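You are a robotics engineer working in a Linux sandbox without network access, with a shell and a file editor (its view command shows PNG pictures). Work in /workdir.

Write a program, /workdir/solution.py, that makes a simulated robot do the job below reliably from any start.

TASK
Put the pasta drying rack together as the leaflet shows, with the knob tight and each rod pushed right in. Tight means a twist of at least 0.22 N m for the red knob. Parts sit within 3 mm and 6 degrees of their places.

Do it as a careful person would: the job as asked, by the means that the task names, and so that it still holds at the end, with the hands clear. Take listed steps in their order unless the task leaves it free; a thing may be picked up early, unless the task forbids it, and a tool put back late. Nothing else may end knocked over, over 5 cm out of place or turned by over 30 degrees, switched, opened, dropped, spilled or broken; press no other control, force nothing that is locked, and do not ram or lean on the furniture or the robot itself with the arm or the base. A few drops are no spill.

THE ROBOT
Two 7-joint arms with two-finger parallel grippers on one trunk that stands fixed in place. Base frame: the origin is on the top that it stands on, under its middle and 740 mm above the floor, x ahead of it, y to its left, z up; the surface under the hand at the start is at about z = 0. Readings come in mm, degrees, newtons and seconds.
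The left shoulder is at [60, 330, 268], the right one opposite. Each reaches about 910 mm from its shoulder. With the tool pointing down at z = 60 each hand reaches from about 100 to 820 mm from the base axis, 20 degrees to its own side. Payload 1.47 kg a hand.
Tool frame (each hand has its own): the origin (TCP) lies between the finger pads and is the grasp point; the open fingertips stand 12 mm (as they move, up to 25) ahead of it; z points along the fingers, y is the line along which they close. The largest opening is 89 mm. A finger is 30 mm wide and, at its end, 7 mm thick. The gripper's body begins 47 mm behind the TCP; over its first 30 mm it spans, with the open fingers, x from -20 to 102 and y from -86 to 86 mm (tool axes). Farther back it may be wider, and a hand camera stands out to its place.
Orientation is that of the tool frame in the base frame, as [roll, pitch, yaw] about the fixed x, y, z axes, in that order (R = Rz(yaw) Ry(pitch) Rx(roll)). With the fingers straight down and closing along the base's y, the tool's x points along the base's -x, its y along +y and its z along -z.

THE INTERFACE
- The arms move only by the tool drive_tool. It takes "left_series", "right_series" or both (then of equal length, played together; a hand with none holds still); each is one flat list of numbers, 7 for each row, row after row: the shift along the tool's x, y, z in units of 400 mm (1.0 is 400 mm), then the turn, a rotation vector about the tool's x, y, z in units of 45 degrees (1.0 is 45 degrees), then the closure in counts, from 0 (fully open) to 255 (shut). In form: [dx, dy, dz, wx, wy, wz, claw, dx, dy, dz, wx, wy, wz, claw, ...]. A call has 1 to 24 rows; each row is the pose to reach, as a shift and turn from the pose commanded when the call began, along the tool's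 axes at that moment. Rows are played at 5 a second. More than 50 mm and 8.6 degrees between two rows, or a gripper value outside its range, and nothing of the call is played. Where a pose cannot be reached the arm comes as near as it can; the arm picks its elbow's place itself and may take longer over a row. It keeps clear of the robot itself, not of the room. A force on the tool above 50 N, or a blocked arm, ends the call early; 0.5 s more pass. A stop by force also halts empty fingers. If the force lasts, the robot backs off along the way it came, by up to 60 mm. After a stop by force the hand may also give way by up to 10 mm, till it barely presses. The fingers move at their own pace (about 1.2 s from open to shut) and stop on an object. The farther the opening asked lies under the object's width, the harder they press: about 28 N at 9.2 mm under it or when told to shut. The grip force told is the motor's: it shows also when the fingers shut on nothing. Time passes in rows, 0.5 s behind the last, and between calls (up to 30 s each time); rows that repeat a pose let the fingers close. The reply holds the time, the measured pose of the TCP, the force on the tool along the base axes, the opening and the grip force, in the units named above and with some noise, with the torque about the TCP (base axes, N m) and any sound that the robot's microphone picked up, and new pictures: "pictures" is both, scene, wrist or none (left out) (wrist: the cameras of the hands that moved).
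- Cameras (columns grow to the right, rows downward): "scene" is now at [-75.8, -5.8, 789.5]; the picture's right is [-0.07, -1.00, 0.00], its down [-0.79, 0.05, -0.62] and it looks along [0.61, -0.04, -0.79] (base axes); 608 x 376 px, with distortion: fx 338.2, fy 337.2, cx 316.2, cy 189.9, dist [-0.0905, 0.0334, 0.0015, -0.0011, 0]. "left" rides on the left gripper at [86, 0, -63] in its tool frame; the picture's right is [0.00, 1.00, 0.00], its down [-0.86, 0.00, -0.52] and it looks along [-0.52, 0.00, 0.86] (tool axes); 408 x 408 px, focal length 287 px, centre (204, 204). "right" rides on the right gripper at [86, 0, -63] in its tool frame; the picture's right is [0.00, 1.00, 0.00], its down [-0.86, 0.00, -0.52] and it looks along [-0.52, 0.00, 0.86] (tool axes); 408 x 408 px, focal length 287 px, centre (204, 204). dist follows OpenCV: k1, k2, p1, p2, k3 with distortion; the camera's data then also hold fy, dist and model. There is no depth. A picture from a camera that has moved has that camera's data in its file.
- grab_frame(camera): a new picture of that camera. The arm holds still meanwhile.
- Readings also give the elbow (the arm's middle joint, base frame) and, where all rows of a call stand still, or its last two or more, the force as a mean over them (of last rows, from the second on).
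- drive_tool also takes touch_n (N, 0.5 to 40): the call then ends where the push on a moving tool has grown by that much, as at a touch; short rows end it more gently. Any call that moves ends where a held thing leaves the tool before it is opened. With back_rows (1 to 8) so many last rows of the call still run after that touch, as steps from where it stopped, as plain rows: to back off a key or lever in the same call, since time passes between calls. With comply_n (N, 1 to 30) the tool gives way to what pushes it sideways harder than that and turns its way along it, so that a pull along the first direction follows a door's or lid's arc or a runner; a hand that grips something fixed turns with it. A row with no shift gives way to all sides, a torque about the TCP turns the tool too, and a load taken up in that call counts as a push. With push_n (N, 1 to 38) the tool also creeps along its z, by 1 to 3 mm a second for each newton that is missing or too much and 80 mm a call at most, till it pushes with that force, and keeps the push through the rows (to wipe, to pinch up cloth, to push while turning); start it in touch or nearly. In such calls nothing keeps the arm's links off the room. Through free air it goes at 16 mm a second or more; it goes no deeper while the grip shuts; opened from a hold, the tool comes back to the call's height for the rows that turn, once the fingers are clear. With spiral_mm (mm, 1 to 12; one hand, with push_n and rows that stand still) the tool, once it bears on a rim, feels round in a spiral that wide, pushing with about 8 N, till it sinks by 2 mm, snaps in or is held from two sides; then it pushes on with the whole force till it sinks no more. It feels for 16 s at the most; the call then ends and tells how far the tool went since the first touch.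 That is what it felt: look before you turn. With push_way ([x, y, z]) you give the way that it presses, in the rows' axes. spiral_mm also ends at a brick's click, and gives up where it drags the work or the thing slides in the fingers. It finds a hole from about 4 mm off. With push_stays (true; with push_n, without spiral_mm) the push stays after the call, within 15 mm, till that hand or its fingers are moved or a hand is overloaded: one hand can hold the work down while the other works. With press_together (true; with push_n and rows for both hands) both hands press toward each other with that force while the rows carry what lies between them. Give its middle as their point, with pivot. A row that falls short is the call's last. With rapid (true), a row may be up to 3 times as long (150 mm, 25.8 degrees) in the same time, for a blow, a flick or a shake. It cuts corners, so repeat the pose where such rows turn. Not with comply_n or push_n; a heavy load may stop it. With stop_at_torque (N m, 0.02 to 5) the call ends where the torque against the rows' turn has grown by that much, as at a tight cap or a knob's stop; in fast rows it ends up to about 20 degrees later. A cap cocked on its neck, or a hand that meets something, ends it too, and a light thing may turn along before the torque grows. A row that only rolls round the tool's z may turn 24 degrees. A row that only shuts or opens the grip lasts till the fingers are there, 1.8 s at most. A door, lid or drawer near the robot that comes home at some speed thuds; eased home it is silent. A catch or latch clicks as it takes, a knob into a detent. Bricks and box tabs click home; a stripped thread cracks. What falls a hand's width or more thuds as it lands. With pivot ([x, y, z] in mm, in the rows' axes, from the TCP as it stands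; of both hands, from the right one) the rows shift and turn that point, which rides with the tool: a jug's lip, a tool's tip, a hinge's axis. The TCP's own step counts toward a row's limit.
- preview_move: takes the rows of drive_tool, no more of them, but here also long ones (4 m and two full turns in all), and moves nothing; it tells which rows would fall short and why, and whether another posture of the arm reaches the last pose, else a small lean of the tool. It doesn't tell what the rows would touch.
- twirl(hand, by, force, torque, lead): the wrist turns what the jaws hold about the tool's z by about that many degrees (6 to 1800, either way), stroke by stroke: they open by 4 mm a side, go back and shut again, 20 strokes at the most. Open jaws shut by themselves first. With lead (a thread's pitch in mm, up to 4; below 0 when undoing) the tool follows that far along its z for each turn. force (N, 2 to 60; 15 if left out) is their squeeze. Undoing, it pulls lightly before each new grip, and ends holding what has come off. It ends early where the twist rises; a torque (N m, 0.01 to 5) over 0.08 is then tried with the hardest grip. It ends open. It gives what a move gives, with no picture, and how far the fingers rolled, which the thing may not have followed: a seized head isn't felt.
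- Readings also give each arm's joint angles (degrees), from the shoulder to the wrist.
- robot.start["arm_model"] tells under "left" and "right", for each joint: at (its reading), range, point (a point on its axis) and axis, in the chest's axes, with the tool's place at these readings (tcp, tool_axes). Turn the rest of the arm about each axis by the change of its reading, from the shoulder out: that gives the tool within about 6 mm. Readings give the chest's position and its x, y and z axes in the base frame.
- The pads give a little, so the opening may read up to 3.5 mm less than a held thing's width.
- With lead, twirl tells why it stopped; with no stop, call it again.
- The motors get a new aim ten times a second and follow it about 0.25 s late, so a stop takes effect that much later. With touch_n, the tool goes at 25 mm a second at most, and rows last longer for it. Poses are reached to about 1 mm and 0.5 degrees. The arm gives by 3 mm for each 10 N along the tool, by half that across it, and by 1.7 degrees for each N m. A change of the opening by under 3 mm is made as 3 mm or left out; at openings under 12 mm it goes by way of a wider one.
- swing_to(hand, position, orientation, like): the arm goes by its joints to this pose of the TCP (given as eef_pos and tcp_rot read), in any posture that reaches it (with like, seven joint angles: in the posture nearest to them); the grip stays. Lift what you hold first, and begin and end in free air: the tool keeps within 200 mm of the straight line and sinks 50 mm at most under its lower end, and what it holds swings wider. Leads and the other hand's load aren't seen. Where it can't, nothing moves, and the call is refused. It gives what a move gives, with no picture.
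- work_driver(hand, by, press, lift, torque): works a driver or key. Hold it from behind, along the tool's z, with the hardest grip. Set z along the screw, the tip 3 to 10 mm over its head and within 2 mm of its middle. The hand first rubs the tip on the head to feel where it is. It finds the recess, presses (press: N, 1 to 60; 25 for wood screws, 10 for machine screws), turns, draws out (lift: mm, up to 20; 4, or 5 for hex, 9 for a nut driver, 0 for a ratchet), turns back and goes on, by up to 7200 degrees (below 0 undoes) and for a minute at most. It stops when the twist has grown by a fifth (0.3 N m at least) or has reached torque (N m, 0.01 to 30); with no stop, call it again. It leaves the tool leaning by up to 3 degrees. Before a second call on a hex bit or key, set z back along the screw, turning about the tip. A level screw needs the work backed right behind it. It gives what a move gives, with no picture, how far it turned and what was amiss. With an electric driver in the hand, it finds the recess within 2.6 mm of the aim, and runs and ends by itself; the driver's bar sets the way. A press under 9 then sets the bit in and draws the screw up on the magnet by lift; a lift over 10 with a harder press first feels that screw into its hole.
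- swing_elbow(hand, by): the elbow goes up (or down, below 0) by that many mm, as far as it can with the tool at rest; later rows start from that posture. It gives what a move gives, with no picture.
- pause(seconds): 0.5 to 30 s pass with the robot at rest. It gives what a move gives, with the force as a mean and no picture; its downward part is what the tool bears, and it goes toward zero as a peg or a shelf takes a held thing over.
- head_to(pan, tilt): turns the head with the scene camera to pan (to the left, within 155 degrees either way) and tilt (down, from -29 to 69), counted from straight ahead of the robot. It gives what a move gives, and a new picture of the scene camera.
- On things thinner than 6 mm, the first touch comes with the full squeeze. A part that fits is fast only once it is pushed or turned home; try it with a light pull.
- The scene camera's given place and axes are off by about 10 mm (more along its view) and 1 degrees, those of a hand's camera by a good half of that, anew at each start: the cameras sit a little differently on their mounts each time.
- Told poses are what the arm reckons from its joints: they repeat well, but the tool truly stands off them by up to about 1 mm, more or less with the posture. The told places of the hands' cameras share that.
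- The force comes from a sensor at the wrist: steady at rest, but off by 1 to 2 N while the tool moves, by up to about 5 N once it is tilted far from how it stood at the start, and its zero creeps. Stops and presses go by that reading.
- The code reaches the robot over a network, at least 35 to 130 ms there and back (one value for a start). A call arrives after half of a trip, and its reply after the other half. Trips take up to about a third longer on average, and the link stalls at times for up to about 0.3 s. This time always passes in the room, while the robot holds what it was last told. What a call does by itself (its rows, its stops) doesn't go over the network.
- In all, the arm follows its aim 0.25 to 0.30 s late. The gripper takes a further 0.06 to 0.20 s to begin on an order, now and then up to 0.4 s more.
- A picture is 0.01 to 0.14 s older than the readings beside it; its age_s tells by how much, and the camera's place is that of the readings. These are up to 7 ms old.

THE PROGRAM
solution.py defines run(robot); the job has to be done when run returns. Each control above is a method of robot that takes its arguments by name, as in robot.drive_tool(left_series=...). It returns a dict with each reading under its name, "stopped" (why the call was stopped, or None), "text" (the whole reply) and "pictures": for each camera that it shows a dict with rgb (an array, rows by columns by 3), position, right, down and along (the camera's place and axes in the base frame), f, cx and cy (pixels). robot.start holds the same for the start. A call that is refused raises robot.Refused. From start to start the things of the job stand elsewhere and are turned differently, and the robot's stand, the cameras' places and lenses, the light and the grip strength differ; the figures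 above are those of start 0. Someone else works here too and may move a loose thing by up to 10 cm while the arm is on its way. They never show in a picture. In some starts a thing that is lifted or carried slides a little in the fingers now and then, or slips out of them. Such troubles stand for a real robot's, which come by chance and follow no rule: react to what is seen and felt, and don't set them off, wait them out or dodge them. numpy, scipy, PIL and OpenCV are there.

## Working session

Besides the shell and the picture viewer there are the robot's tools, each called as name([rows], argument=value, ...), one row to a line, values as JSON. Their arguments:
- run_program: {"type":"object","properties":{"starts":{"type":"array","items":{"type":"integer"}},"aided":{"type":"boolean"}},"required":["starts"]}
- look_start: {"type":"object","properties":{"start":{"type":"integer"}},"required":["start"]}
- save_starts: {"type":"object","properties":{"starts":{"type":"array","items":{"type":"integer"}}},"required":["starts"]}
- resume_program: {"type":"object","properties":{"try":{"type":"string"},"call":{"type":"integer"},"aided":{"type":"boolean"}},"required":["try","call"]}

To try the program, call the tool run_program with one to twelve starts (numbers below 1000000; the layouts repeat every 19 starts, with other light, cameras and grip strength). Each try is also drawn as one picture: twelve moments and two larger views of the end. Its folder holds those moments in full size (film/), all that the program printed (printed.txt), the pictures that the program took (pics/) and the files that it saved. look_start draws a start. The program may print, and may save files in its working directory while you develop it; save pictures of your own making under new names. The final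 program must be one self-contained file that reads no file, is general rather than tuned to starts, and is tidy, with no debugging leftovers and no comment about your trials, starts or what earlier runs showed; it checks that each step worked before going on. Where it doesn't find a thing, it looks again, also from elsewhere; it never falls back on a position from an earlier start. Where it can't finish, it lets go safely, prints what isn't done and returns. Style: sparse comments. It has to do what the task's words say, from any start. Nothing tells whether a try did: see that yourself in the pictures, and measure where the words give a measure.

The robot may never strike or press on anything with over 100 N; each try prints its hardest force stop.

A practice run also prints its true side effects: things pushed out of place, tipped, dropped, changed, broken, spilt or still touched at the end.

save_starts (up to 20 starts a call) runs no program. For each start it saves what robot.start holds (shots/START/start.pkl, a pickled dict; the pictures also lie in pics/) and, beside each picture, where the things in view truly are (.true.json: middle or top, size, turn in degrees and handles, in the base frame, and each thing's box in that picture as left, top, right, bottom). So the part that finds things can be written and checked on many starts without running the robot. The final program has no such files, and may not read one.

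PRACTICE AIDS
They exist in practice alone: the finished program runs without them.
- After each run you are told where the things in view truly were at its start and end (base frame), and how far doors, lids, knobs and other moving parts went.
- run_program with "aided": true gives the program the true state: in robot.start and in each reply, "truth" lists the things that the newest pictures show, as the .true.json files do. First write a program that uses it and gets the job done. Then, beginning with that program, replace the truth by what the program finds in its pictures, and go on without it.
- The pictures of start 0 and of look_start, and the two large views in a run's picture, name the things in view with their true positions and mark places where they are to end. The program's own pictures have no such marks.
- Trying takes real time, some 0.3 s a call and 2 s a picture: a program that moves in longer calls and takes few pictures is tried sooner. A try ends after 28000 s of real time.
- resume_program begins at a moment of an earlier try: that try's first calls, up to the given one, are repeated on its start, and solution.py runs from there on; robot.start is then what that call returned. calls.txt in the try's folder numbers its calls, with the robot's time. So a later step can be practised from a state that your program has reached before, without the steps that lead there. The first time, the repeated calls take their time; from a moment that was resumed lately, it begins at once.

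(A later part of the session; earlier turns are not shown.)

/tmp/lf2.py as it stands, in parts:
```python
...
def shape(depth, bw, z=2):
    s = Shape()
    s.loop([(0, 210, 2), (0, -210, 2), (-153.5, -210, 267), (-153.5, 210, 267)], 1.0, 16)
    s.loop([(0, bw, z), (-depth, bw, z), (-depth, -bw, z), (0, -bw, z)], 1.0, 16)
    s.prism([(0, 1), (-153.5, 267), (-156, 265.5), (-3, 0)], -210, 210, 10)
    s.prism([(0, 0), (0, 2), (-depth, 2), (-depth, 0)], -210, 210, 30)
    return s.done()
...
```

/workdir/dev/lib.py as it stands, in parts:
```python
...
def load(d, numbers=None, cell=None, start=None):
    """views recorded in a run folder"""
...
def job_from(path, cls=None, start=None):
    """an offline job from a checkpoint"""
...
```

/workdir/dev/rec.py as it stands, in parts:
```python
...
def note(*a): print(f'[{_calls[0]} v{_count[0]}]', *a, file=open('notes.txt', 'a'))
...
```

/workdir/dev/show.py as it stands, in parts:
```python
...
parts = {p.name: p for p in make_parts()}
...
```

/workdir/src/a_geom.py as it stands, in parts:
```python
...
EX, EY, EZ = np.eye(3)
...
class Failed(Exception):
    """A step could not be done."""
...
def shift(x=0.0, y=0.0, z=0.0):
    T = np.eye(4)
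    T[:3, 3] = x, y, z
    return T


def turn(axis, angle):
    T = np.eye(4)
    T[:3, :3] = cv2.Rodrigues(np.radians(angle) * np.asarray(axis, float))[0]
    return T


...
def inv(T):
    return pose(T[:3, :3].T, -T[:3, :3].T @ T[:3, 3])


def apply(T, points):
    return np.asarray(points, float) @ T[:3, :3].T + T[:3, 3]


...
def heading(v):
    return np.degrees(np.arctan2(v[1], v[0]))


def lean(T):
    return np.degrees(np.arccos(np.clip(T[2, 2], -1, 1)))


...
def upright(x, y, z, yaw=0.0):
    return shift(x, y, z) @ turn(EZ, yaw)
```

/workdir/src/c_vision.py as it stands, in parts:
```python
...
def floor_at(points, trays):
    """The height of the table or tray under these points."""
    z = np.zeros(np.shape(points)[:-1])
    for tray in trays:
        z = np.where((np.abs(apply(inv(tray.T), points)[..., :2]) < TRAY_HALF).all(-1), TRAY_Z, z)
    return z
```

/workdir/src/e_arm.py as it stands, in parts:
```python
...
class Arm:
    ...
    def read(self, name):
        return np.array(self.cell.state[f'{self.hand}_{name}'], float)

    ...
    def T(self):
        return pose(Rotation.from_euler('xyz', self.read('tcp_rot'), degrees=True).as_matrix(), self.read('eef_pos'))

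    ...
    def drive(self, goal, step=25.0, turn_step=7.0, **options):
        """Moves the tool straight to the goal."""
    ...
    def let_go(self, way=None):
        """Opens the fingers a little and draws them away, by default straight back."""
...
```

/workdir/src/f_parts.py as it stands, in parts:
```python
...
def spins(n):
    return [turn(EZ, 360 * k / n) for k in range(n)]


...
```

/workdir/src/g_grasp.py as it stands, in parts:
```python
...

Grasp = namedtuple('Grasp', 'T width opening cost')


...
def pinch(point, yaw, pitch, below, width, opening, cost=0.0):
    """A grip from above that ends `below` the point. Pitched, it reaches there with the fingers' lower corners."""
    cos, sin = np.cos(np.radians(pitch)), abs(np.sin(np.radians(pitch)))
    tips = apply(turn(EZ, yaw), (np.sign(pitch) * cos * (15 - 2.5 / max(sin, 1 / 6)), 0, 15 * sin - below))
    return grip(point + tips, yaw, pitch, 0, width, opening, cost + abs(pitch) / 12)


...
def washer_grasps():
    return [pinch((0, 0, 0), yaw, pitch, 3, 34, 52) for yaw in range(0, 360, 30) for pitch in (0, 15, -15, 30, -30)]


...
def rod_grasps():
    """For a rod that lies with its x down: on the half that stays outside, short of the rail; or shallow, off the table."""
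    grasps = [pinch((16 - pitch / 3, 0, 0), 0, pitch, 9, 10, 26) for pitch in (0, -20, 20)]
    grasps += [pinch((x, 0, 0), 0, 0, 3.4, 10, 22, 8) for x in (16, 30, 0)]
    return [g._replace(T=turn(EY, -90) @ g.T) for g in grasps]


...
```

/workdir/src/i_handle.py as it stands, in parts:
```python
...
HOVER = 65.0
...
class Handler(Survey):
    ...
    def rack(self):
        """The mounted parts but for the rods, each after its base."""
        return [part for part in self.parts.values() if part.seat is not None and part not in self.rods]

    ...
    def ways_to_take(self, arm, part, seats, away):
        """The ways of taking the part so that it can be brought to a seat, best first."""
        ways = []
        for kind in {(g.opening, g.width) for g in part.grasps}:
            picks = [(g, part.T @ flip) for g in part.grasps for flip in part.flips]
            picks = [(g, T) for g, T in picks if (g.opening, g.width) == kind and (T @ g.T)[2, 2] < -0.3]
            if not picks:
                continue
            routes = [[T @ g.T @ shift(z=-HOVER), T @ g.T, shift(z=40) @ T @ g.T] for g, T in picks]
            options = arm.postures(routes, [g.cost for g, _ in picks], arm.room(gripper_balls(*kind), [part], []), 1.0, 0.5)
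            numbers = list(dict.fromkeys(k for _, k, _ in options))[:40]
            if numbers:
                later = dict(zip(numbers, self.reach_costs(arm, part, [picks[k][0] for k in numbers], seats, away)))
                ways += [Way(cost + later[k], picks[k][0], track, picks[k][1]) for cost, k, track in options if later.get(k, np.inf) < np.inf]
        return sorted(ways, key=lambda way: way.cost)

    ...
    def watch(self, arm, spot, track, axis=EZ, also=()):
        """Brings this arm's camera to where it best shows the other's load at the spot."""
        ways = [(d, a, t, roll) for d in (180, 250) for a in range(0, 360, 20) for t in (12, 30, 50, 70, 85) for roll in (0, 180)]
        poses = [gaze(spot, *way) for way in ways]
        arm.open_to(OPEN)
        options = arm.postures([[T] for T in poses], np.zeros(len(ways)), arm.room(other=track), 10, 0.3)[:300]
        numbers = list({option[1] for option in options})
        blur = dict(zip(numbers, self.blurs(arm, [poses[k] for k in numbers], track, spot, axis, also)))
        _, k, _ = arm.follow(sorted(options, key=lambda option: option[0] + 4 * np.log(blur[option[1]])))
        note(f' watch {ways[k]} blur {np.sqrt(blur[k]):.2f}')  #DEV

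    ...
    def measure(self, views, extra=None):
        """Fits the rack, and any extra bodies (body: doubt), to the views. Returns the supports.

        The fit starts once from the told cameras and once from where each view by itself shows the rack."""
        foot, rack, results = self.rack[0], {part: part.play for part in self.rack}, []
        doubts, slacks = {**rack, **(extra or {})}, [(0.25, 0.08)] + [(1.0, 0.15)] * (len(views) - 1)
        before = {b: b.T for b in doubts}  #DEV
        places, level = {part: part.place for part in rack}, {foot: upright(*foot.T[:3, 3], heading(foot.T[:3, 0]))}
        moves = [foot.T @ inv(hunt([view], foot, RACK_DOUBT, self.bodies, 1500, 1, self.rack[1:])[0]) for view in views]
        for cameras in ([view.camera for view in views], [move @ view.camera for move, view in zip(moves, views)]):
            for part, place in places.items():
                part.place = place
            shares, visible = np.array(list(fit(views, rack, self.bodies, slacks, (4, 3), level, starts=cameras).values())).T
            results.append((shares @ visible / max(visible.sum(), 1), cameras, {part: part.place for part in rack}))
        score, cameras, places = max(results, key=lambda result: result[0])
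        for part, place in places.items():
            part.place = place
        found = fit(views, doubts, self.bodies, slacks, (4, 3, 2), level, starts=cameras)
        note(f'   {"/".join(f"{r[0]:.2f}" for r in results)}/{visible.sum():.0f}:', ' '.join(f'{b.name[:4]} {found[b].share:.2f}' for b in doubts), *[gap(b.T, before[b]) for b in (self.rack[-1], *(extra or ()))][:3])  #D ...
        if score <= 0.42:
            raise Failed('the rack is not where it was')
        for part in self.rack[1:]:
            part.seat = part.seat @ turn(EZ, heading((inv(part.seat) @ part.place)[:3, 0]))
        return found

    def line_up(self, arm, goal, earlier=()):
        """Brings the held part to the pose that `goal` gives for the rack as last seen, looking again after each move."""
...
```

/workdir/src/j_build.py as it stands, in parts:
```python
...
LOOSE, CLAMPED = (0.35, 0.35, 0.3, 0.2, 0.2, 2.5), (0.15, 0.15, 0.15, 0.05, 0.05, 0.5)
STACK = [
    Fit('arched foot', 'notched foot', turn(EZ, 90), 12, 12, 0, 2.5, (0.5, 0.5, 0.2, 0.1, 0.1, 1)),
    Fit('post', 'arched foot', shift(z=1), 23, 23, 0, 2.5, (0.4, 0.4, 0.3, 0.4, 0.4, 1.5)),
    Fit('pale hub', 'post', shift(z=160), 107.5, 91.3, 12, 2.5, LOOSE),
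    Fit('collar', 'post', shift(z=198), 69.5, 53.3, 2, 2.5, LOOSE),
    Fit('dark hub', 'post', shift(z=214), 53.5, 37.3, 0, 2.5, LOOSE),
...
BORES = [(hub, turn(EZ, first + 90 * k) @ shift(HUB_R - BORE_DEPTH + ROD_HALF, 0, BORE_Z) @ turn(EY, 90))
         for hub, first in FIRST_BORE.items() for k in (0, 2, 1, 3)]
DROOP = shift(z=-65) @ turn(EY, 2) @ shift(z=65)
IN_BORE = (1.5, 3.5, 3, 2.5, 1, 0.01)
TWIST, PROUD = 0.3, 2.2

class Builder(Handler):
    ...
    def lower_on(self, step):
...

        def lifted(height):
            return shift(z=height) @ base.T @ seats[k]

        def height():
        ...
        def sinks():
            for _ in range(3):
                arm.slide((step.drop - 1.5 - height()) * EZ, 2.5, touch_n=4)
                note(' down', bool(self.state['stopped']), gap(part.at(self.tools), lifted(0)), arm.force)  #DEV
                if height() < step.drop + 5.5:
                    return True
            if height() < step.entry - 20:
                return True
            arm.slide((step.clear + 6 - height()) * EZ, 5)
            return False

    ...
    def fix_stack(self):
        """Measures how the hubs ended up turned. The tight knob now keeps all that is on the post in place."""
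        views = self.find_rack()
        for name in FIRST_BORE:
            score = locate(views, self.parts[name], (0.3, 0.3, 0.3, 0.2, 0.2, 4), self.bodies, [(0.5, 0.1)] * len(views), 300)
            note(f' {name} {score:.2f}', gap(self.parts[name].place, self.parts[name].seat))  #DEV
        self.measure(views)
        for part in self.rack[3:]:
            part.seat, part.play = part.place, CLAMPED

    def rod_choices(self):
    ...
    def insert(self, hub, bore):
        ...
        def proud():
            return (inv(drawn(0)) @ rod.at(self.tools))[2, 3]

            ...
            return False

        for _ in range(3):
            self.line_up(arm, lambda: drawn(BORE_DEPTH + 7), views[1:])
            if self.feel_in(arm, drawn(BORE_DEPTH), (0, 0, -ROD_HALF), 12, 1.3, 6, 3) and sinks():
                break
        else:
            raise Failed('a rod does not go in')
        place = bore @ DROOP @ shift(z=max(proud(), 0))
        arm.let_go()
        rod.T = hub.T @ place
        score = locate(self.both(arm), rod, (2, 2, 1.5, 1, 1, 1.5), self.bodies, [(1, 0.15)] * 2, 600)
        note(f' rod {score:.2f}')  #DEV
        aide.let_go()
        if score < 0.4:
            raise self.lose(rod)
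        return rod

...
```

```bash
cd /workdir; python3 - <<'E'
import re
p='src/i_handle.py'; s=open(p).read()
s=s.replace("""            raise Failed('the rack is not where it was')
        for part in self.rack[1:]:
            part.seat = part.seat @ turn(EZ, heading((inv(part.seat) @ part.place)[:3, 0]))
""","""            raise Failed('the rack is not where it was')
""")
s=s.replace("""        ways = [(d, a, t, roll) for d in (180, 250) for a in range(0, 360, 20) for t in (12, 30, 50, 70, 85) for roll in (0, 180)]
""","""        slants = [(tilt, roll) for tilt in (12, 30, 50, 70) for roll in (0, 180)] + [(85, 180)]
        ways = [(distance, azimuth, *slant) for distance in (180, 250) for azimuth in range(0, 360, 20) for slant in slants]
""")
open(p,'w').write(s)
p='src/j_build.py'; s=open(p).read()
s=s.replace("""        for part in self.rack[3:]:
            part.seat, part.play = part.place, CLAMPED
""","""        for part in self.rack[2:]:
            part.seat = part.place
        for part in self.rack[3:]:
            part.play = CLAMPED
""")
s=s.replace("""        def lifted(height):
            return shift(z=height) @ base.T @ seats[k]
""","""        def lifted(height):
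            return shift(z=height) @ base.T @ seats[k] @ turn(EZ, twist)
""")
s=s.replace("""        for _ in range(3):
            self.line_up(arm, lambda: lifted(step.clear + 6))
""","""        for twist in (0, 2.5, -2.5):
            self.line_up(arm, lambda: lifted(step.clear + 6))
""")
s=s.replace("""        place = bore @ DROOP @ shift(z=max(proud(), 0))
        arm.let_go()
""","""        place = bore @ DROOP @ shift(z=max(proud(), 0))
        arm.drive(hub.T @ bore @ DROOP @ inv(hub.T @ bore) @ arm.T, 1.5, touch_n=3)
        note(' drooped', bool(self.state['stopped']), arm.force)  #DEV
        arm.let_go()
""")
s=s.replace("TWIST, PROUD = 0.3, 2.2","TWIST, PROUD = 0.3, 2.4")
open(p,'w').write(s)
E
grep -n "find rod\|rod 6" runs/035_start25/notes.txt | tail -12; ls runs/035_start25/cp_m*; cat src/b_shapes.py | sed -n 1,282p
```

```text
261:[681 v190] find rod 6 at [469.54 -60.63   0.  ] 0.73 [624.73 -48.69   5.45] [ 0.02  1.   -0.  ]
262:[681 v190] MISHAP Failed('the rod 6 cannot be reached') | None | take < insert < fit_rod < build
263:[681 v190] == 17 putting in rod 6 t=1331 real=3058 cpu=289 rss=253
265:[685 v192] MISHAP Failed('the rod 6 cannot be reached') | None | take < insert < fit_rod < build
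266:[685 v192] == 17 putting in rod 6 t=1341 real=3066 cpu=291 rss=253
268:[689 v194] MISHAP Failed('the rod 6 cannot be reached') | None | take < insert < fit_rod < build
269:[689 v194] == 17 putting in rod 6 t=1344 real=3072 cpu=292 rss=253
271:[697 v196] MISHAP Failed('the rod 6 cannot be reached') | None | take < insert < fit_rod < build
272:[697 v196] == 17 putting in rod 6 t=1360 real=3085 cpu=294 rss=253
274:[701 v198] MISHAP Failed('the rod 6 cannot be reached') | None | take < insert < fit_rod < build
275:[701 v198] == 17 putting in rod 6 t=1368 real=3093 cpu=295 rss=253
277:[706 v200] MISHAP Failed('the rod 6 cannot be reached') | None | take < insert < fit_rod < build
runs/035_start25/cp_m457.pkl
runs/035_start25/cp_m578.pkl
runs/035_start25/cp_m673.pkl
runs/035_start25/cp_m681.pkl
runs/035_start25/cp_m685.pkl
runs/035_start25/cp_m689.pkl
runs/035_start25/cp_m697.pkl
runs/035_start25/cp_m701.pkl
runs/035_start25/cp_m706.pkl
# ---------------------------------------------------------------- the parts' shapes

TRAY_Z, TRAY_HALF = 10.0, (165.0, 175.0)
FOOT_H, POST_SEAT, POST_SHOULDER, SHAFT_TOP, STUD_TOP = 24.0, 23.0, 160.0, 251.3, 267.5
HUB_R, HUB_H, BORE_Z, BORE_DEPTH, COLLAR_H, WASHER_H, ROD_HALF = 36.0, 38.0, 13.7, 22.0, 16.0, 2.5, 75.0
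FIRST_BORE = {'pale hub': 0, 'dark hub': 45}
ROD_ROW = 38.0 * (np.arange(8) - 3.5)
KNOB_HEAD = [(10.5, 9.5), (16, 15.5), (17, 25), (13.5, 30), (6, 32)]


class Shape:
    """Edges to look for, convex solids that hide things, and surface points to keep clear of."""

    def __init__(self):
        self.edges, self.drums, self.rounds, self.solids, self.skin = [], [], [], [], []

    def line(self, a, b, weight=1.0, spacing=4.0):
        a, b = np.array(a, float), np.array(b, float)
        n = max(3, round(np.linalg.norm(b - a) / spacing))
        along = ((np.arange(n) + 1) / (n + 1))[:, None]
        self.edges.append((a + along * (b - a), np.tile(unit(b - a), (n, 1)), np.full(n, weight)))

    def loop(self, corners, weight=1.0, spacing=4.0):
        for a, b in zip(np.roll(corners, 1, 0), corners):
            self.line(a, b, weight, spacing)

    def square(self, half, z, weight=1.0):
        self.loop([(half, half, z), (-half, half, z), (-half, -half, z), (half, -half, z)], weight, 2.4)

    def ring(self, radius, T, weight=1.0, n=32):
        out = circle(n)
        self.edges.append((apply(T, out * radius), np.cross(EZ, out) @ T[:3, :3].T, np.full(n, weight)))

    def prism(self, outline, y0, y1, spacing=5.0):
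        """A convex outline in x and z, drawn out along y."""
        outline = np.array(outline, float)
        sides = np.roll(outline, -1, 0) - outline
        normals = np.c_[sides[:, 1], -sides[:, 0]] / np.linalg.norm(sides, axis=1)[:, None]
        normals *= np.sign(((outline - outline.mean(0)) * normals).sum(1))[:, None]
        faces = np.c_[normals[:, 0], np.zeros(len(sides)), normals[:, 1], (normals * outline).sum(1)]
        self.solids.append(np.r_[faces, [[0, 1, 0, y1], [0, -1, 0, -y0]]])
        for corner, side in zip(outline, sides):
            for x, z in np.linspace(corner, corner + side, int(np.linalg.norm(side) / spacing) + 1, False):
                self.skin += [(x, y, z) for y in np.linspace(y0, y1, int((y1 - y0) / spacing) + 2)]

    def box(self, xs, ys, zs):
        self.prism([(xs[0], zs[0]), (xs[1], zs[0]), (xs[1], zs[1]), (xs[0], zs[1])], *ys)

    def drum(self, radius, z0, z1, weight=1.0, top=None):
        """A cylinder, or a cone if its top radius differs."""
        top = radius if top is None else top
        slope = (top - radius) / (z1 - z0)
        faces = np.c_[circle(16)[:, :2], np.full(16, -slope), np.full(16, 0.985 * radius - slope * z0)]
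        self.solids.append(np.r_[faces / np.hypot(1, slope), [[0, 0, 1, z1], [0, 0, -1, -z0]]])
        for r, z in np.linspace((radius, z0), (top, z1), int((z1 - z0) / 6) + 2):
            self.skin += list(circle(int(r) + 3) * r + z * EZ)
        for r in np.arange(top - 6, 0, -6):
            self.skin += list(circle(int(r) + 3) * r + z1 * EZ)
        if weight:
            self.drums.append((radius, z0, z1, weight))

    def rounded(self, profile, n):
        """A smooth convex body of revolution: only its outline shows."""
        self.rounds.append((np.concatenate([circle(40) * r + z * EZ for r, z in profile]), n))
        for (r0, z0), (r1, z1) in zip(profile, profile[1:]):
            self.drum(r0, z0, z1, 0, r1)

    def samples(self, eye):
        """Points, directions, weights and edge numbers of all edges, as seen from the eye."""
        edges = list(self.edges)
        for radius, z0, z1, weight in self.drums:
            reach = np.hypot(*eye[:2])
            if reach > radius:
                z = np.linspace(z0, z1, max(3, round((z1 - z0) / 4)) + 2)[1:-1]
                for sign in (1, -1):
                    a = np.arctan2(eye[1], eye[0]) + sign * np.arccos(radius / reach)
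                    points = np.c_[np.tile([radius * np.cos(a), radius * np.sin(a)], (len(z), 1)), z]
                    edges.append((points, np.tile(EZ, (len(z), 1)), np.full(len(z), weight)))
        edges += [outline(points, eye, n) for points, n in self.rounds]
        number = np.concatenate([np.full(len(e[2]), k) for k, e in enumerate(edges)])
        return (*(np.concatenate(column) for column in zip(*edges)), number)

    def hides(self, points, eye, shrink=0.35):
        hidden = np.zeros(len(points), bool)
        for faces in self.solids:
            a = points @ faces[:, :3].T - faces[:, 3] + shrink
            b = faces[:, :3] @ eye - faces[:, 3] + shrink
            cross = a / (a - b + 1e-12)
            enter = np.where(a > 0, np.where(b > 0, 2, cross), 0).max(1)
            hidden |= enter < np.where((a <= 0) & (b > 0), cross, 1).min(1)
        return hidden

    def done(self):
        self.skin = np.array(self.skin)
        self.middle = (self.skin.min(0) + self.skin.max(0)) / 2
        self.radius = np.linalg.norm(self.skin - self.middle, axis=1).max()
        return self


def circle(n):
    a = np.arange(n) * 2 * np.pi / n
    return np.c_[np.cos(a), np.sin(a), np.zeros(n)]


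def outline(points, eye, n):
    """Evenly spread samples of a convex body's outline."""
    rays = points - eye
    rays /= np.linalg.norm(rays, axis=1)[:, None]
    flat = rays @ np.linalg.svd(rays.mean(0)[None])[2].T
    flat = flat[:, 1:] / np.abs(flat[:, :1])
    hull = cv2.convexHull(1e3 * flat.astype(np.float32), returnPoints=False)[:, 0]
    hull = np.r_[hull, hull[0]]
    length = np.r_[0, np.cumsum(np.minimum(np.linalg.norm(np.diff(flat[hull], axis=0), axis=1), 0.4))]
    at = (np.arange(n) + 0.5) * length[-1] / n
    k = np.searchsorted(length, at) - 1
    a, b = points[hull[k]], points[hull[k + 1]]
    share = ((at - length[k]) / (length[k + 1] - length[k]))[:, None]
    return a + share * (b - a), (b - a) / np.linalg.norm(b - a, axis=1)[:, None], np.ones(n)


def foot_shape(notch_up):
    s = Shape()
    notch = [(23, 24), (23, 12), (-23, 12), (-23, 24)] if notch_up else []
    arch = [] if notch_up else [(-23, 0), (-23, 12), (23, 12), (23, 0)]
    side = [(-110, 0), *arch, (110, 0), (110, 14), (85, 24), *notch, (-85, 24), (-110, 14)]
    for (x0, z0), (x1, z1) in zip(np.roll(side, 1, 0), side):
        for y in (-22, 22):
            s.line((x0, y, z0), (x1, y, z1), 0.3 if z0 == z1 == 0 else 1.0, 6)
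        s.line((x1, -22, z1), (x1, 22, z1), 0.3 if z1 == 0 or abs(x1) == 85 else 1.0, 5)
    s.square(8.22, 12 if notch_up else 24)
    for k in (1, -1):
        s.prism([(23 * k, 0), (110 * k, 0), (110 * k, 14), (85 * k, 24), (23 * k, 24)], -22, 22)
    s.box((-25, 25), (-22, 22), (0, 12) if notch_up else (12, 24))
    return s.done()


def post_shape():
    s = Shape()
    for z0, z1, end in ((0, POST_SEAT, 0), (POST_SHOULDER, SHAFT_TOP, SHAFT_TOP)):
        for x, y in ((1, 1), (-1, 1), (-1, -1), (1, -1)):
            s.line((7.6 * x, 7.6 * y, z0), (7.6 * x, 7.6 * y, z1))
        s.square(7.6, end)
    s.box((-7.6, 7.6), (-7.6, 7.6), (0, SHAFT_TOP))
    s.ring(16, shift(z=POST_SEAT))
    s.ring(16, shift(z=POST_SHOULDER))
    s.drum(16, POST_SEAT, POST_SEAT + 9)
    s.drum(16, POST_SEAT + 8, POST_SEAT + 18, 0, 13)
    s.drum(13.1, POST_SEAT + 17, POST_SHOULDER - 17)
    s.drum(13, POST_SHOULDER - 18, POST_SHOULDER - 8, 0, 16)
    s.drum(16, POST_SHOULDER - 9, POST_SHOULDER)
    s.drum(3.5, SHAFT_TOP - 1, STUD_TOP - 1)
    s.ring(2.6, shift(z=STUD_TOP), 0.5, 12)
    return s.done()


def hub_shape(first_bore):
    s = Shape()
    s.ring(HUB_R, shift(), 0.4, 48)
    s.ring(HUB_R, shift(z=25.9), 1.0, 48)
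    s.ring(17, shift(z=25.9), 0.3)
    s.ring(17, shift(z=HUB_H))
    s.square(8.15, HUB_H)
    s.drum(HUB_R, 0, 25.9)
    s.drum(17, 25, HUB_H)
    for k in range(4):
        s.ring(5.15, turn(EZ, first_bore + 90 * k) @ shift(HUB_R - 0.2, 0, BORE_Z) @ turn(EY, 90), 1.0, 16)
    return s.done()


def collar_shape():
    s = Shape()
    s.ring(16.9, shift(), 0.5)
    s.ring(16.9, shift(z=COLLAR_H))
    s.square(8.3, COLLAR_H)
    s.square(8.3, 0)
    s.drum(16.9, 0, COLLAR_H)
    return s.done()


def washer_shape():
    s = Shape()
    for z in (0, WASHER_H):
        s.ring(17, shift(z=z), 1.0 if z else 0.5, 40)
        s.ring(4.1, shift(z=z), 1.0, 16)
    s.drum(17, 0, WASHER_H, 0)
    return s.done()


def knob_shape():
    s = Shape()
    s.ring(11.2, shift(), 1.0, 24)
    s.drum(11, 0, 7)
    s.drum(10, 6, 11, 0)
    s.rounded(KNOB_HEAD, 48)
    return s.done()


def rod_shape():
    s = Shape()
    s.rounded([(3.5, -ROD_HALF), (5, 2.5 - ROD_HALF), (5, ROD_HALF - 2.5), (3.5, ROD_HALF)], 80)
    return s.done()


def row_shape():
    """The eight rods side by side on their two rails."""
    s = Shape()
    for y in ROD_ROW:
        s.loop([(-ROD_HALF, y - 5, 27), (ROD_HALF, y - 5, 27), (ROD_HALF, y + 5, 27), (-ROD_HALF, y + 5, 27)], 1.0, 12)
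    for x in (-46, -38, 38, 46):
        for y in ROD_ROW[1:]:
            s.line((x, y - 30, 22), (x, y - 8, 22), 1.0, 12)
    s.box((-46, 46), (ROD_ROW[0], ROD_ROW[-1]), (TRAY_Z, 11))
    return s.done()


def tray_shape():
    s = Shape()
    x, y = TRAY_HALF
    for k in (1, -1):
        s.line((k * x, 12 - y, TRAY_Z), (k * x, y - 12, TRAY_Z), 1.0, 12)
        s.line((12 - x, k * y, TRAY_Z), (x - 12, k * y, TRAY_Z), 1.0, 12)
    s.prism([(-x, 0), (x, 0), (x, TRAY_Z), (-x, TRAY_Z)], -y, y, 8)
    return s.done()


def props_shape(places, half_width, half_length, height):
    """Blocks on a tray, at these places along x, that carry a part."""
    s = Shape()
    for x in places:
        s.box((x - half_width, x + half_width), (-half_length, half_length), (TRAY_Z, height))
    return s.done()


def leaflet_shape():
    s = Shape()
    s.loop([(0, 210, 2), (0, -210, 2), (-153.5, -210, 267), (-153.5, 210, 267)], 1.0, 16)
    s.loop([(0, 210, 2), (-195, 210, 2), (-195, -210, 2), (0, -210, 2)], 1.0, 16)
    s.prism([(0, 1), (-153.5, 267), (-156, 265.5), (-3, 0)], -210, 210, 10)
    s.prism([(0, 0), (0, 2), (-195, 2), (-195, 0)], -210, 210, 30)
    return s.done()


def finger_tip(width):
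    """How far the fingertips stand ahead of the TCP at this opening."""
    return float(np.interp(width, [0, 19, 37, 54, 72, 89], [24.6, 25.2, 24.7, 22.5, 18.6, 12.7]))


def finger_shape(width):
    s = Shape()
    tip = finger_tip(width)
    for half, inner, outer, back, front in ((16, 0, 7.5, 50, -0.3), (13, 4, 14.5, 50, 13), (16, 0, 24, 90, 44)):
        for k in (1, -1):
            ys = sorted([k * (width / 2 + inner), k * (width / 2 + outer)])
            s.prism([(-half, tip - back), (half, tip - back), (half, tip - front), (-half, tip - front)], *ys, 50)
    return s.done()


class Body:
    """A thing: T is its pose in the base frame, or in the tool frame of the hand that holds it.

    Once mounted, it moves with its `base`, in whose frame it stands at `place` and belongs at `seat`."""

    def __init__(self, name, shape, T=None):
        self.name, self.shape, self.place = name, shape, T
        self.hand = self.base = self.seat = None

    @property
    def T(self):
        return self.place if self.base is None else self.base.T @ self.place

    @T.setter
    def T(self, T):
        self.place = T if self.base is None else inv(self.base.T) @ T

    def at(self, tools):
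        return self.T if self.hand is None else tools[self.hand] @ self.T

    def mount(self, base, seat):
        T, self.base, self.seat = self.T, base, seat
        self.T = T
```

```bash
cd /workdir/dev; export OMP_NUM_THREADS=1; cat > t_fall.py <<'E'
from lib import *
job=job_from('/workdir/runs/035_start25/cp_m681.pkl')
rod=job.parts['rod 6']; print(rod.T); print([ (t.T[:3,3],heading(t.T[:3,0])) for t in job.trays]); print('foot',job.rack[0].T[:3,3],heading(job.rack[0].T[:3,0]))
for t in job.trays: print(apply(inv(t.T),apply(rod.T,[(0,0,-75),(0,0,0),(0,0,75)])))
r=pickle.load(open('/workdir/runs/035_start25/v189.pkl','rb'))
print([t for t in r['state']['truth'] if t['centre'][2]<30 and 'rod' in t['name']])
E
python3 t_fall.py; cat show.py; SC=1.2 python3 show.py 035_start25 2 188 189
```

```text
[[ -0.    -1.     0.02 624.73]
 [ -0.     0.02   1.   -48.69]
 [ -1.     0.    -0.     5.45]
 [  0.     0.     0.     1.  ]]
[(array([497.59, 365.29,  -0.32]), np.float64(0.42185261375382593)), (array([ 512.51, -261.08,    0.  ]), np.float64(-0.6735731342745699))]
foot [470.86  43.65   0.25] 44.218210143696524
[[ 121.91 -489.86    7.35]
 [ 124.08 -414.9     7.12]
 [ 126.25 -339.93    6.9 ]]
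[[108.99 138.7    5.26]
 [109.72 213.7    5.15]
 [110.46 288.7    5.05]]
[{'name': 'drying rod', 'centre': [622.0, -47.0, 11.0], 'size': [10.0, 10.0, 150.0], 'yaw': -20.0, 'tilt': 85, 'foot_top_z': [-1.0, 24.0]}]
"""show.py run cols n1 n2 ... : recorded views with the believed bodies painted on"""
from lib import *
d = sys.argv[1]; d = d if d.startswith('/') else glob.glob(f'/workdir/runs/{d}')[0]
cols = int(sys.argv[2]); ns = [int(a) for a in sys.argv[3:]]
cell, vs = load(d, ns)
parts = {p.name: p for p in make_parts()}
ims = []
for v in sorted(vs, key=lambda v: ns.index(v.number)):
    bs = []
    for name, T, hand in v.rec['bodies']:
        if name in parts:
            b = Body(name, parts[name].shape, T); b.hand = hand; bs.append(b)
    im = paint(v, bs if not os.environ.get('RAW') else [], bs, sc=float(os.environ.get('SC', 1.5)))
    cv2.putText(im, f'v{v.number} {v.hand}', (5, 18), 0, 0.6, (0, 0, 255), 2); ims.append(im)
    if os.environ.get('TR'):
        for t in v.rec['state'].get('truth', []):
            if os.environ['TR'] in t['name']: print(v.number, t['name'], t['centre'], t.get('turn'), {k: x for k, x in t.items() if k not in ('name', 'centre', 'turn', 'box', 'size')})
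mosaic(ims, cols)
```

View /tmp/s.png

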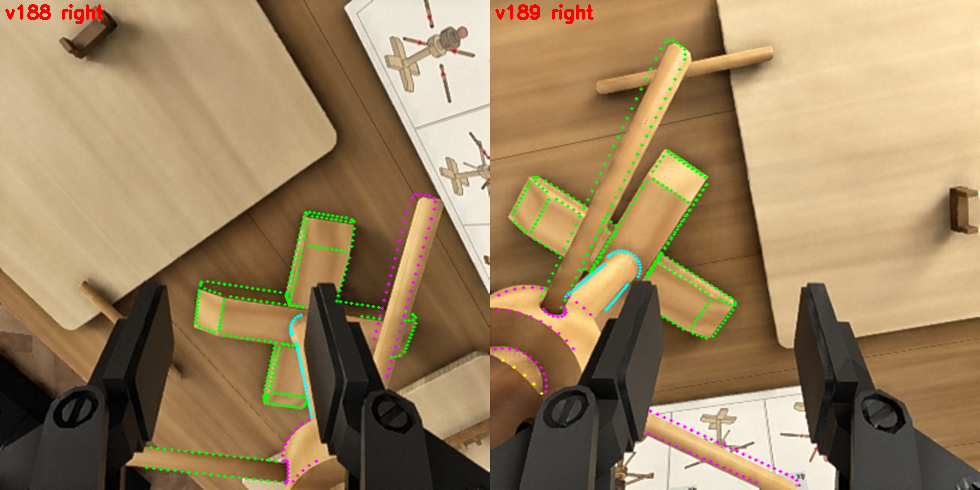

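```bash
cd /workdir/dev; export OMP_NUM_THREADS=1; cat > t_fall.py <<'E'
"""t_fall.py name n : share of random resting poses from which the part can be taken"""
from lib import *
import lib
lib.note=lambda *a:None
name=sys.argv[1]; N=int(sys.argv[2]); rng=np.random.default_rng(5); res={}
steps={s.part:k for k,s in enumerate(STACK)}
for n in range(N):
    run=rng.choice(['30','31','33','35','36','37'])
    step=rng.integers(11,19) if name=='rod' else steps[name]+2
    job=job_from(f'/workdir/runs/036_start{run}/cp_{step:02d}.pkl')
    part=[r for r in job.rods if r.seat is None][0] if name=='rod' else job.parts[name]
    others=[b for b in job.bodies if b is not part]
    pts=np.concatenate([apply(b.T,b.shape.skin) for b in others]); low=pts[pts[:,2]<45]; tree=cKDTree(low[:,:2]); tree3=cKDTree(pts[pts[:,2]>11])
    while 1:
        s=rng.choice([0.,rng.uniform()]); c=job.rack[0].T[:2,3]*(1-s)+part.T[:2,3]*s+rng.normal(size=2)*90; yaw=rng.uniform(0,360)
        if apply(inv(job.leaflet.T),(*c,0))[0]<20 or c[0]>720: continue
        if name=='rod':
            t=np.linspace(-73,73,37); u=np.array([np.cos(np.radians(yaw)),np.sin(np.radians(yaw))])
            h=np.array([max([0]+list(low[k,2])) for k in tree.query_ball_point(c+t[:,None]*u,5.7)])
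            sl=np.linspace(-.5,.5,201); z=(h-sl[:,None]*t).max(1); k=z.argmin()
            part.T=upright(*c,z[k]+5,yaw)@turn(EY,90-np.degrees(np.arctan(sl[k]))); r=0
            if abs(sl[k])>0.3: continue
            break
        r=rng.integers(len(part.rests)); 
        if r==0 and name in('post','washer'): continue
        T=upright(*c,0,yaw)@part.rests[r][0]; P=apply(T,part.shape.skin); f=floor_at(P,job.trays)
        if f.min()!=f.max(): continue
        part.T=shift(z=f.max())@T
        if tree3.query(apply(part.T,part.shape.skin))[0].min()>4: break
    if name=='rod':
        hub,bore=job.parts[BORES[step-11][0]],BORES[step-11][1]; seats=[hub.T@bore@s for s in spins(12)]; away=55*(hub.T@bore)[:3,2]
    else:
        st=STACK[steps[name]]; seats=[shift(z=st.drop)@job.parts[st.base].T@st.seat@t for t in part.twins]; away=(st.clear+40-st.drop)*EZ
    t0=time.process_time(); ways=sorted(sum((job.ways_to_take(a,part,seats,away) for a in job.arms.values()),[]),key=lambda w:w.cost)
    res.setdefault(r,[]).append(bool(ways))
    if len(sys.argv)>3 or not ways:
        loc=apply(inv(job.rack[0].T),part.T[:3,3])
        print(run,step,'rest',r,part.T[:3,3].round(),'from rack',loc[:2].round(),f'{heading((inv(job.rack[0].T)@part.T)[:3,2]):.0f} lean {lean(part.T):.0f}',len(ways),ways and f'{ways[0].cost:.1f} g{ways[0].grasp.cost:.1f}',f'{time.process_time()-t0:.1f}s')
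print(name,{r:f'{sum(v)}/{len(v)}' for r,v in res.items()})
E
(python3 t_fall.py rod 50 | tail -25) & (for p in post 'pale hub' 'dark hub' collar washer knob; do python3 t_fall.py "$p" 15 | tail -1; done); wait
```

```text
post {np.int64(1): '13/15'}
36 17 rest 0 [513. 110.  23.] from rack [102.  39.] 89 lean 96 0 [] 0.1s
33 18 rest 0 [ 534. -217.   15.] from rack [ -41. -161.] -79 lean 90 0 [] 0.1s
36 18 rest 0 [357.  15.  39.] from rack [-73.  93.] 132 lean 82 0 [] 0.1s
33 14 rest 0 [ 376. -141.   25.] from rack [-110.    0.] 13 lean 79 0 [] 0.1s
31 13 rest 0 [581. -27.  10.] from rack [  31. -119.] 72 lean 94 0 [] 0.1s
30 17 rest 0 [360. 227.  35.] from rack [-18. 143.] -62 lean 94 0 [] 0.1s
35 18 rest 0 [356. 204.  13.] from rack [ -5. 167.] -4 lean 84 0 [] 0.1s
30 16 rest 0 [506. 283.  14.] from rack [128.  80.] 97 lean 90 0 [] 0.1s
36 18 rest 0 [442. -79.  28.] from rack [-87. -33.] -104 lean 100 0 [] 0.1s
36 18 rest 0 [360.  64.   5.] from rack [-34. 123.] 65 lean 90 0 [] 0.1s
33 15 rest 0 [ 441. -101.   43.] from rack [-35. -12.] 16 lean 76 0 [] 0.1s
33 17 rest 0 [ 431. -165.   24.] from rack [-83. -54.] -135 lean 97 0 [] 0.1s
33 16 rest 0 [403. -90.  29.] from rack [-56.  21.] 48 lean 90 0 [] 0.1s
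36 18 rest 0 [440.  62.  29.] from rack [17. 61.] -43 lean 90 0 [] 0.1s
36 11 rest 0 [520.  29.  29.] from rack [ 47. -18.] -144 lean 90 0 [] 0.1s
37 14 rest 0 [478.   5.  47.] from rack [ 3. 15.] -18 lean 90 0 [] 0.1s
35 14 rest 0 [567.  62.  17.] from rack [ 53. -82.] 39 lean 99 0 [] 0.1s
30 13 rest 0 [481. 105.  30.] from rack [-14. -29.] -18 lean 90 0 [] 0.1s
31 18 rest 0 [418. 118.  26.] from rack [14. 98.] 137 lean 105 0 [] 0.1s
30 18 rest 0 [370. 250.  22.] from rack [  7. 152.] -87 lean 83 0 [] 0.1s
36 18 rest 0 [387.  85.  19.] from rack [ -1. 116.] -172 lean 90 0 [] 0.1s
rod {0: '29/50'}
pale hub {np.int64(2): '3/4', np.int64(1): '5/5', np.int64(0): '6/6'}
dark hub {np.int64(0): '3/3', np.int64(1): '9/9', np.int64(2): '0/3'}
collar {np.int64(1): '3/3', np.int64(0): '5/7', np.int64(3): '3/3', np.int64(2): '2/2'}
washer {np.int64(1): '1/15'}
knob {np.int64(0): '6/6', np.int64(2): '0/6', np.int64(1): '1/3'}
```

```bash
cd /workdir; python3 - <<'E'
p='src/g_grasp.py'; s=open(p).read()
s=s.replace("""Grasp = namedtuple('Grasp', 'T width opening cost')
""","""# A part's grasps come in kinds, by opening and width; later kinds serve where the earlier ones don't.
# For a grazing grasp the fingers go on down till they touch what the part lies on.
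Grasp = namedtuple('Grasp', 'T width opening cost grazing', defaults=[False])
""")
s=s.replace("""    return [pinch((0, 0, 0), yaw, pitch, 3, 34, 52) for yaw in range(0, 360, 30) for pitch in (0, 15, -15, 30, -30)]
""","""    grasps = [pinch((0, 0, 0), yaw, pitch, 3, 34, 52) for yaw in range(0, 360, 30) for pitch in (0, 15, -15, 30, -30)]
    return grasps + [pinch((0, 0, 0), yaw, 0, -2.5, 34, 44)._replace(grazing=True) for yaw in range(0, 360, 30)]
""")
s=s.replace("""    grasps += [pinch((x, 0, 0), 0, 0, 3.4, 10, 22, 8) for x in (16, 30, 0)]
    return [g._replace(T=turn(EY, -90) @ g.T) for g in grasps]
""","""    grasps += [pinch((x, 0, 0), yaw, pitch, 2.5, 10, 22, 6 + abs(x - 16) / 15)._replace(grazing=True)
               for x in (0, 16, 35, 58) for yaw in (0, 180) for pitch in (0, 20, -20, 40, -40, 60)]
    grasps += [g._replace(T=turn(EX, roll) @ g.T, opening=18) for g in grasps[3:] for roll in (0, 25, -25, 50, -50)]
    return [g._replace(T=turn(EY, -90) @ g.T) for g in grasps]
""")
open(p,'w').write(s)
p='src/i_handle.py'; s=open(p).read()
s=s.replace("""        for kind in {(g.opening, g.width) for g in part.grasps}:
""","""        for kind in dict.fromkeys((g.opening, g.width) for g in part.grasps):
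""")
s=s.replace("""            if not picks:
                continue
            routes = [[T @ g.T @ shift(z=-HOVER)""","""            if not picks or (ways and self.dither < 3):
                continue
            routes = [[T @ g.T @ shift(z=-HOVER)""")
open(p,'w').write(s)
E
cd dev; export OMP_NUM_THREADS=1; sed -i "s/if abs(sl\[k\])>0.3: continue/if abs(sl[k])>0.3 or tree3.query(apply(part.T,[(0,0,z) for z in t]))[0].min()<4.5: continue/" t_fall.py; (python3 t_fall.py rod 50 v| tail -51) & (for p in washer ; do python3 t_fall.py "$p" 15 | tail -1; done); wait
```

```text
washer {np.int64(1): '7/15'}
36 17 rest 0 [513. 110.  23.] from rack [102.  39.] 89 lean 96 133 8.4 g6.0 3.4s
35 15 rest 0 [540. 231.  14.] from rack [149.  62.] -168 lean 90 164 7.9 g6.0 4.4s
36 12 rest 0 [ 493. -150.   15.] from rack [-103. -119.] 94 lean 90 294 7.9 g6.0 4.4s
37 16 rest 0 [446. -49.  29.] from rack [-16.  76.] -36 lean 90 12 3.3 g1.7 0.2s
33 18 rest 0 [ 534. -217.   15.] from rack [ -41. -161.] -79 lean 90 52 9.6 g7.7 2.1s
36 18 rest 0 [357.  15.  39.] from rack [-73.  93.] 132 lean 82 0 [] 2.7s
33 14 rest 0 [ 376. -141.   25.] from rack [-110.    0.] 13 lean 79 9 14.7 g10.4 2.0s
31 13 rest 0 [581. -27.  10.] from rack [  31. -119.] 72 lean 94 52 9.9 g7.7 2.2s
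30 17 rest 0 [360. 227.  35.] from rack [-18. 143.] -62 lean 94 182 7.6 g6.0 3.4s
36 14 rest 0 [528. 225.  35.] from rack [197. 108.] -165 lean 84 126 9.8 g7.7 2.7s
35 18 rest 0 [356. 204.  13.] from rack [ -5. 167.] -4 lean 84 57 11.6 g7.7 4.8s
30 16 rest 0 [506. 283.  14.] from rack [128.  80.] 97 lean 90 48 16.3 g10.5 2.2s
33 12 rest 0 [440. 103.  33.] from rack [ 99. 144.] -62 lean 104 144 6.1 g1.7 2.0s
36 18 rest 0 [442. -79.  28.] from rack [-87. -33.] -104 lean 100 84 9.6 g7.7 4.8s
36 18 rest 0 [360.  64.   5.] from rack [-34. 123.] 65 lean 90 1 17.8 g10.5 1.6s
33 14 rest 0 [454.  52.  19.] from rack [76. 94.] -69 lean 87 14 4.7 g1.7 0.2s
33 15 rest 0 [ 395. -116.   30.] from rack [-80.   7.] 9 lean 83 43 13.8 g8.8 3.1s
30 13 rest 0 [663. 252.   5.] from rack [219. -51.] -6 lean 90 163 8.4 g6.0 2.8s
37 17 rest 0 [572.  16.  21.] from rack [-55. -60.] -63 lean 102 18 9.6 g7.7 2.5s
33 16 rest 0 [463.  27.  21.] from rack [66. 70.] 123 lean 95 234 13.0 g6.0 5.1s
30 16 rest 0 [493. 109.  29.] from rack [ -3. -36.] 170 lean 90 81 10.1 g7.3 2.8s
33 18 rest 0 [460.   9.  28.] from rack [52. 58.] -39 lean 91 270 7.8 g6.0 5.1s
36 11 rest 0 [516.  50.  29.] from rack [60. -1.] 31 lean 90 97 9.1 g7.3 1.2s
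31 12 rest 0 [653. 179.  14.] from rack [225. -20.] 106 lean 90 170 9.7 g7.7 3.2s
31 16 rest 0 [476. -94.  22.] from rack [-90. -96.] 79 lean 84 29 2.5 g0.0 0.3s
37 11 rest 0 [645.  71.  11.] from rack [ -68. -151.] 127 lean 95 20 2.4 g0.0 0.3s
37 15 rest 0 [418. -78.  22.] from rack [-17. 115.] 57 lean 96 303 12.0 g6.0 5.4s
33 14 rest 0 [479.  28.  19.] from rack [79. 60.] 136 lean 90 13 3.7 g0.0 0.4s
37 15 rest 0 [ 426. -202.   14.] from rack [-112.  196.] 88 lean 90 408 12.2 g6.0 3.2s
35 18 rest 0 [385. 167.  21.] from rack [ -9. 120.] -46 lean 78 107 9.4 g7.7 4.1s
35 16 rest 0 [531.  74.  26.] from rack [ 35. -48.] -26 lean 106 16 4.0 g0.0 0.4s
31 18 rest 0 [670. -10.   5.] from rack [ 109. -168.] -155 lean 90 90 10.2 g7.7 1.7s
33 12 rest 0 [ 495. -149.   29.] from rack [-25. -82.] -69 lean 90 59 3.6 g1.7 2.7s
33 12 rest 0 [ 339. -164.   31.] from rack [-153.    8.] -8 lean 91 6 5.0 g0.0 0.2s
31 15 rest 0 [428. 134.  21.] from rack [ 32. 102.] -22 lean 95 79 1.9 g0.0 1.8s
30 12 rest 0 [408. 118.  29.] from rack [-57.  32.] 43 lean 90 154 10.9 g7.7 2.8s
35 13 rest 0 [554. 433.  26.] from rack [300. 196.] 99 lean 99 17 2.6 g0.0 1.2s
30 17 rest 0 [442. 478.  33.] from rack [215. 266.] -131 lean 76 17 1.5 g0.0 1.0s
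35 16 rest 0 [428. 320.  35.] from rack [128. 203.] 92 lean 88 43 7.9 g1.7 1.9s
30 18 rest 0 [438.  88.  29.] from rack [-58. -11.] 115 lean 90 66 10.0 g7.3 4.2s
31 11 rest 0 [498. 195.  27.] from rack [125.  99.] 103 lean 80 25 1.7 g0.0 0.2s
37 11 rest 0 [376. -46.  11.] from rack [ 38. 123.] 112 lean 85 82 4.1 g0.0 1.7s
30 13 rest 0 [481. 105.  30.] from rack [-14. -29.] -18 lean 90 45 13.0 g10.5 1.0s
31 18 rest 0 [484. 174.  15.] from rack [100.  94.] -147 lean 90 213 7.8 g6.0 2.5s
31 12 rest 0 [581. -35.  24.] from rack [  25. -124.] 88 lean 82 21 1.2 g0.0 0.3s
31 18 rest 0 [418. 118.  26.] from rack [14. 98.] 137 lean 105 201 9.0 g7.3 4.5s
30 18 rest 0 [370. 250.  22.] from rack [  7. 152.] -87 lean 83 10 12.3 g8.8 0.5s
36 18 rest 0 [387.  85.  19.] from rack [ -1. 116.] -172 lean 90 123 10.2 g7.7 4.1s
30 17 rest 0 [487. 204.  22.] from rack [57. 38.] 13 lean 103 16 12.8 g9.3 1.4s
35 12 rest 0 [659. 304.  12.] from rack [285.  30.] -23 lean 95 5 3.8 g1.7 1.0s
rod {0: '49/50'}
```

```bash
cd /workdir/dev; export OMP_NUM_THREADS=1; (python3 t_fall.py washer 15 v | tail -16; python3 t_fall.py collar 20 | tail -16) > /tmp/a & (python3 t_fall.py knob 15 v | tail -16;  python3 t_fall.py post 15 v | tail -16) > /tmp/b; wait; cat /tmp/a /tmp/b
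```

```text
36 7 rest 1 [427.  62.   0.] from rack [ 9. 73.] -170 lean 0 0 [] 0.3s
37 7 rest 1 [437.  51.   0.] from rack [64. 11.] -111 lean 0 0 [] 0.3s
33 7 rest 1 [372. -85.   0.] from rack [-76.  47.] -173 lean 0 0 [] 0.3s
30 7 rest 1 [503. -70.  10.] from rack [-124. -168.] 179 lean 0 122 4.7 g0.0 1.9s
36 7 rest 1 [532.  83.   0.] from rack [95.  9.] -170 lean 0 0 [] 0.3s
31 7 rest 1 [459.   7.   0.] from rack [-35.  -9.] -43 lean 0 0 [] 0.2s
36 7 rest 1 [688. -47.   0.] from rack [ 104. -194.] -170 lean 0 55 4.3 g0.0 0.7s
37 7 rest 1 [381.  37.   0.] from rack [94. 61.] -111 lean 0 100 4.4 g0.0 0.7s
37 7 rest 1 [ 402. -193.   10.] from rack [-83. 209.] -111 lean 0 123 3.9 g0.0 1.2s
33 7 rest 1 [ 520. -160.    0.] from rack [ -16. -107.] -173 lean 0 0 [] 0.4s
36 7 rest 1 [ 581. -115.    0.] from rack [ -18. -161.] -170 lean 0 16 4.2 g0.0 0.7s
30 7 rest 1 [425.  53.   0.] from rack [-92. -25.] 179 lean 0 0 [] 0.5s
30 7 rest 1 [393. -47.  10.] from rack [-186.  -74.] 179 lean 0 126 4.3 g0.0 1.9s
37 7 rest 1 [428.  -3.   0.] from rack [33. 56.] -111 lean 0 0 [] 0.3s
31 7 rest 1 [ 555. -177.   10.] from rack [ -99. -207.] -43 lean 0 12 6.1 g2.5 0.8s
washer {np.int64(1): '7/15'}
33 5 rest 0 [497.   5.   0.] from rack [77. 31.] 66 lean 0 0 [] 0.9s
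36 5 rest 0 [554.  45.   0.] from rack [ 83. -33.] -121 lean 0 0 [] 0.9s
collar {np.int64(1): '4/4', np.int64(0): '7/9', np.int64(3): '4/4', np.int64(2): '3/3'}
36 8 rest 0 [ 599. -182.   10.] from rack [ -56. -219.] 112 lean 0 236 2.5 g0.0 2.2s
33 8 rest 0 [527.  78.  10.] from rack [148.  65.] -84 lean 0 164 3.9 g0.0 1.3s
36 8 rest 0 [618.  25.   0.] from rack [110. -94.] 112 lean 0 190 3.5 g0.0 1.9s
33 8 rest 2 [ 508. -276.   42.] from rack [-102. -186.] 96 lean 180 0 [] 0.1s
33 8 rest 2 [361. -66.  32.] from rack [-72.  68.] 96 lean 180 0 [] 0.1s
31 8 rest 0 [391. -64.   0.] from rack [-134.  -10.] -29 lean 0 90 5.2 g0.0 1.3s
33 8 rest 0 [ 605. -315.   10.] from rack [ -57. -280.] -84 lean 0 171 1.3 g0.0 1.8s
30 8 rest 1 [599.  77.  10.] from rack [  48. -133.] 73 lean 70 0 [] 0.3s
31 8 rest 2 [ 521. -104.   42.] from rack [ -70. -131.] 151 lean 180 0 [] 0.1s
31 8 rest 2 [574.   9.  32.] from rack [ 47. -89.] 151 lean 180 0 [] 0.1s
33 8 rest 2 [ 593. -262.   42.] from rack [ -30. -232.] 96 lean 180 0 [] 0.1s
30 8 rest 2 [611. 138.  32.] from rack [ 99. -98.] -119 lean 180 0 [] 0.2s
30 8 rest 1 [391. 261.  10.] from rack [ 31. 145.] 137 lean 70 0 [] 0.3s
36 8 rest 0 [ 715. -215.    0.] from rack [  -2. -327.] 112 lean 0 174 2.6 g0.0 1.6s
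37 8 rest 1 [401.  30.  10.] from rack [75. 51.] 67 lean 70 22 9.5 g5.8 0.4s
knob {np.int64(0): '6/6', np.int64(2): '0/6', np.int64(1): '1/3'}
36 3 rest 1 [ 608. -117.   16.] from rack [  -1. -182.] 123 lean 90 0 [] 0.1s
37 3 rest 1 [ 662. -169.   26.] from rack [-251.    9.] 30 lean 90 86 3.5 g1.0 0.7s
30 3 rest 1 [757.  21.  16.] from rack [ 118. -283.] 88 lean 90 20 5.7 g3.0 0.3s
30 3 rest 1 [802.  79.  16.] from rack [ 192. -274.] 124 lean 90 29 6.0 g3.0 0.4s
35 3 rest 1 [652.  40.  16.] from rack [  95. -156.] 26 lean 90 7 9.2 g3.0 0.2s
37 3 rest 1 [ 636. -100.   26.] from rack [-183.  -21.] 59 lean 90 79 4.9 g1.3 0.7s
35 3 rest 1 [ 708. -219.   16.] from rack [ -48. -380.] 47 lean 90 10 7.7 g5.0 0.2s
30 3 rest 1 [760. 180.  16.] from rack [ 234. -174.] 168 lean 90 27 6.2 g3.0 0.3s
30 3 rest 1 [801. 125.  16.] from rack [ 223. -241.] 134 lean 90 30 5.9 g3.0 0.4s
36 3 rest 1 [ 760. -186.   16.] from rack [  50. -342.] 74 lean 90 27 6.6 g3.0 0.3s
35 3 rest 1 [640. -18.  16.] from rack [  45. -189.] 34 lean 90 12 6.0 g3.0 0.2s
33 3 rest 1 [ 713. -183.   16.] from rack [ 112. -253.] 46 lean 90 8 7.1 g3.0 0.2s
31 3 rest 1 [ 800. -120.   16.] from rack [ 115. -339.] 83 lean 90 21 5.7 g3.0 0.2s
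37 3 rest 1 [305.  42.  16.] from rack [152. 111.] 142 lean 90 0 [] 0.1s
33 3 rest 1 [ 365. -242.   26.] from rack [-186.  -65.] -37 lean 90 28 3.6 g1.0 0.3s
post {np.int64(1): '13/15'}
```

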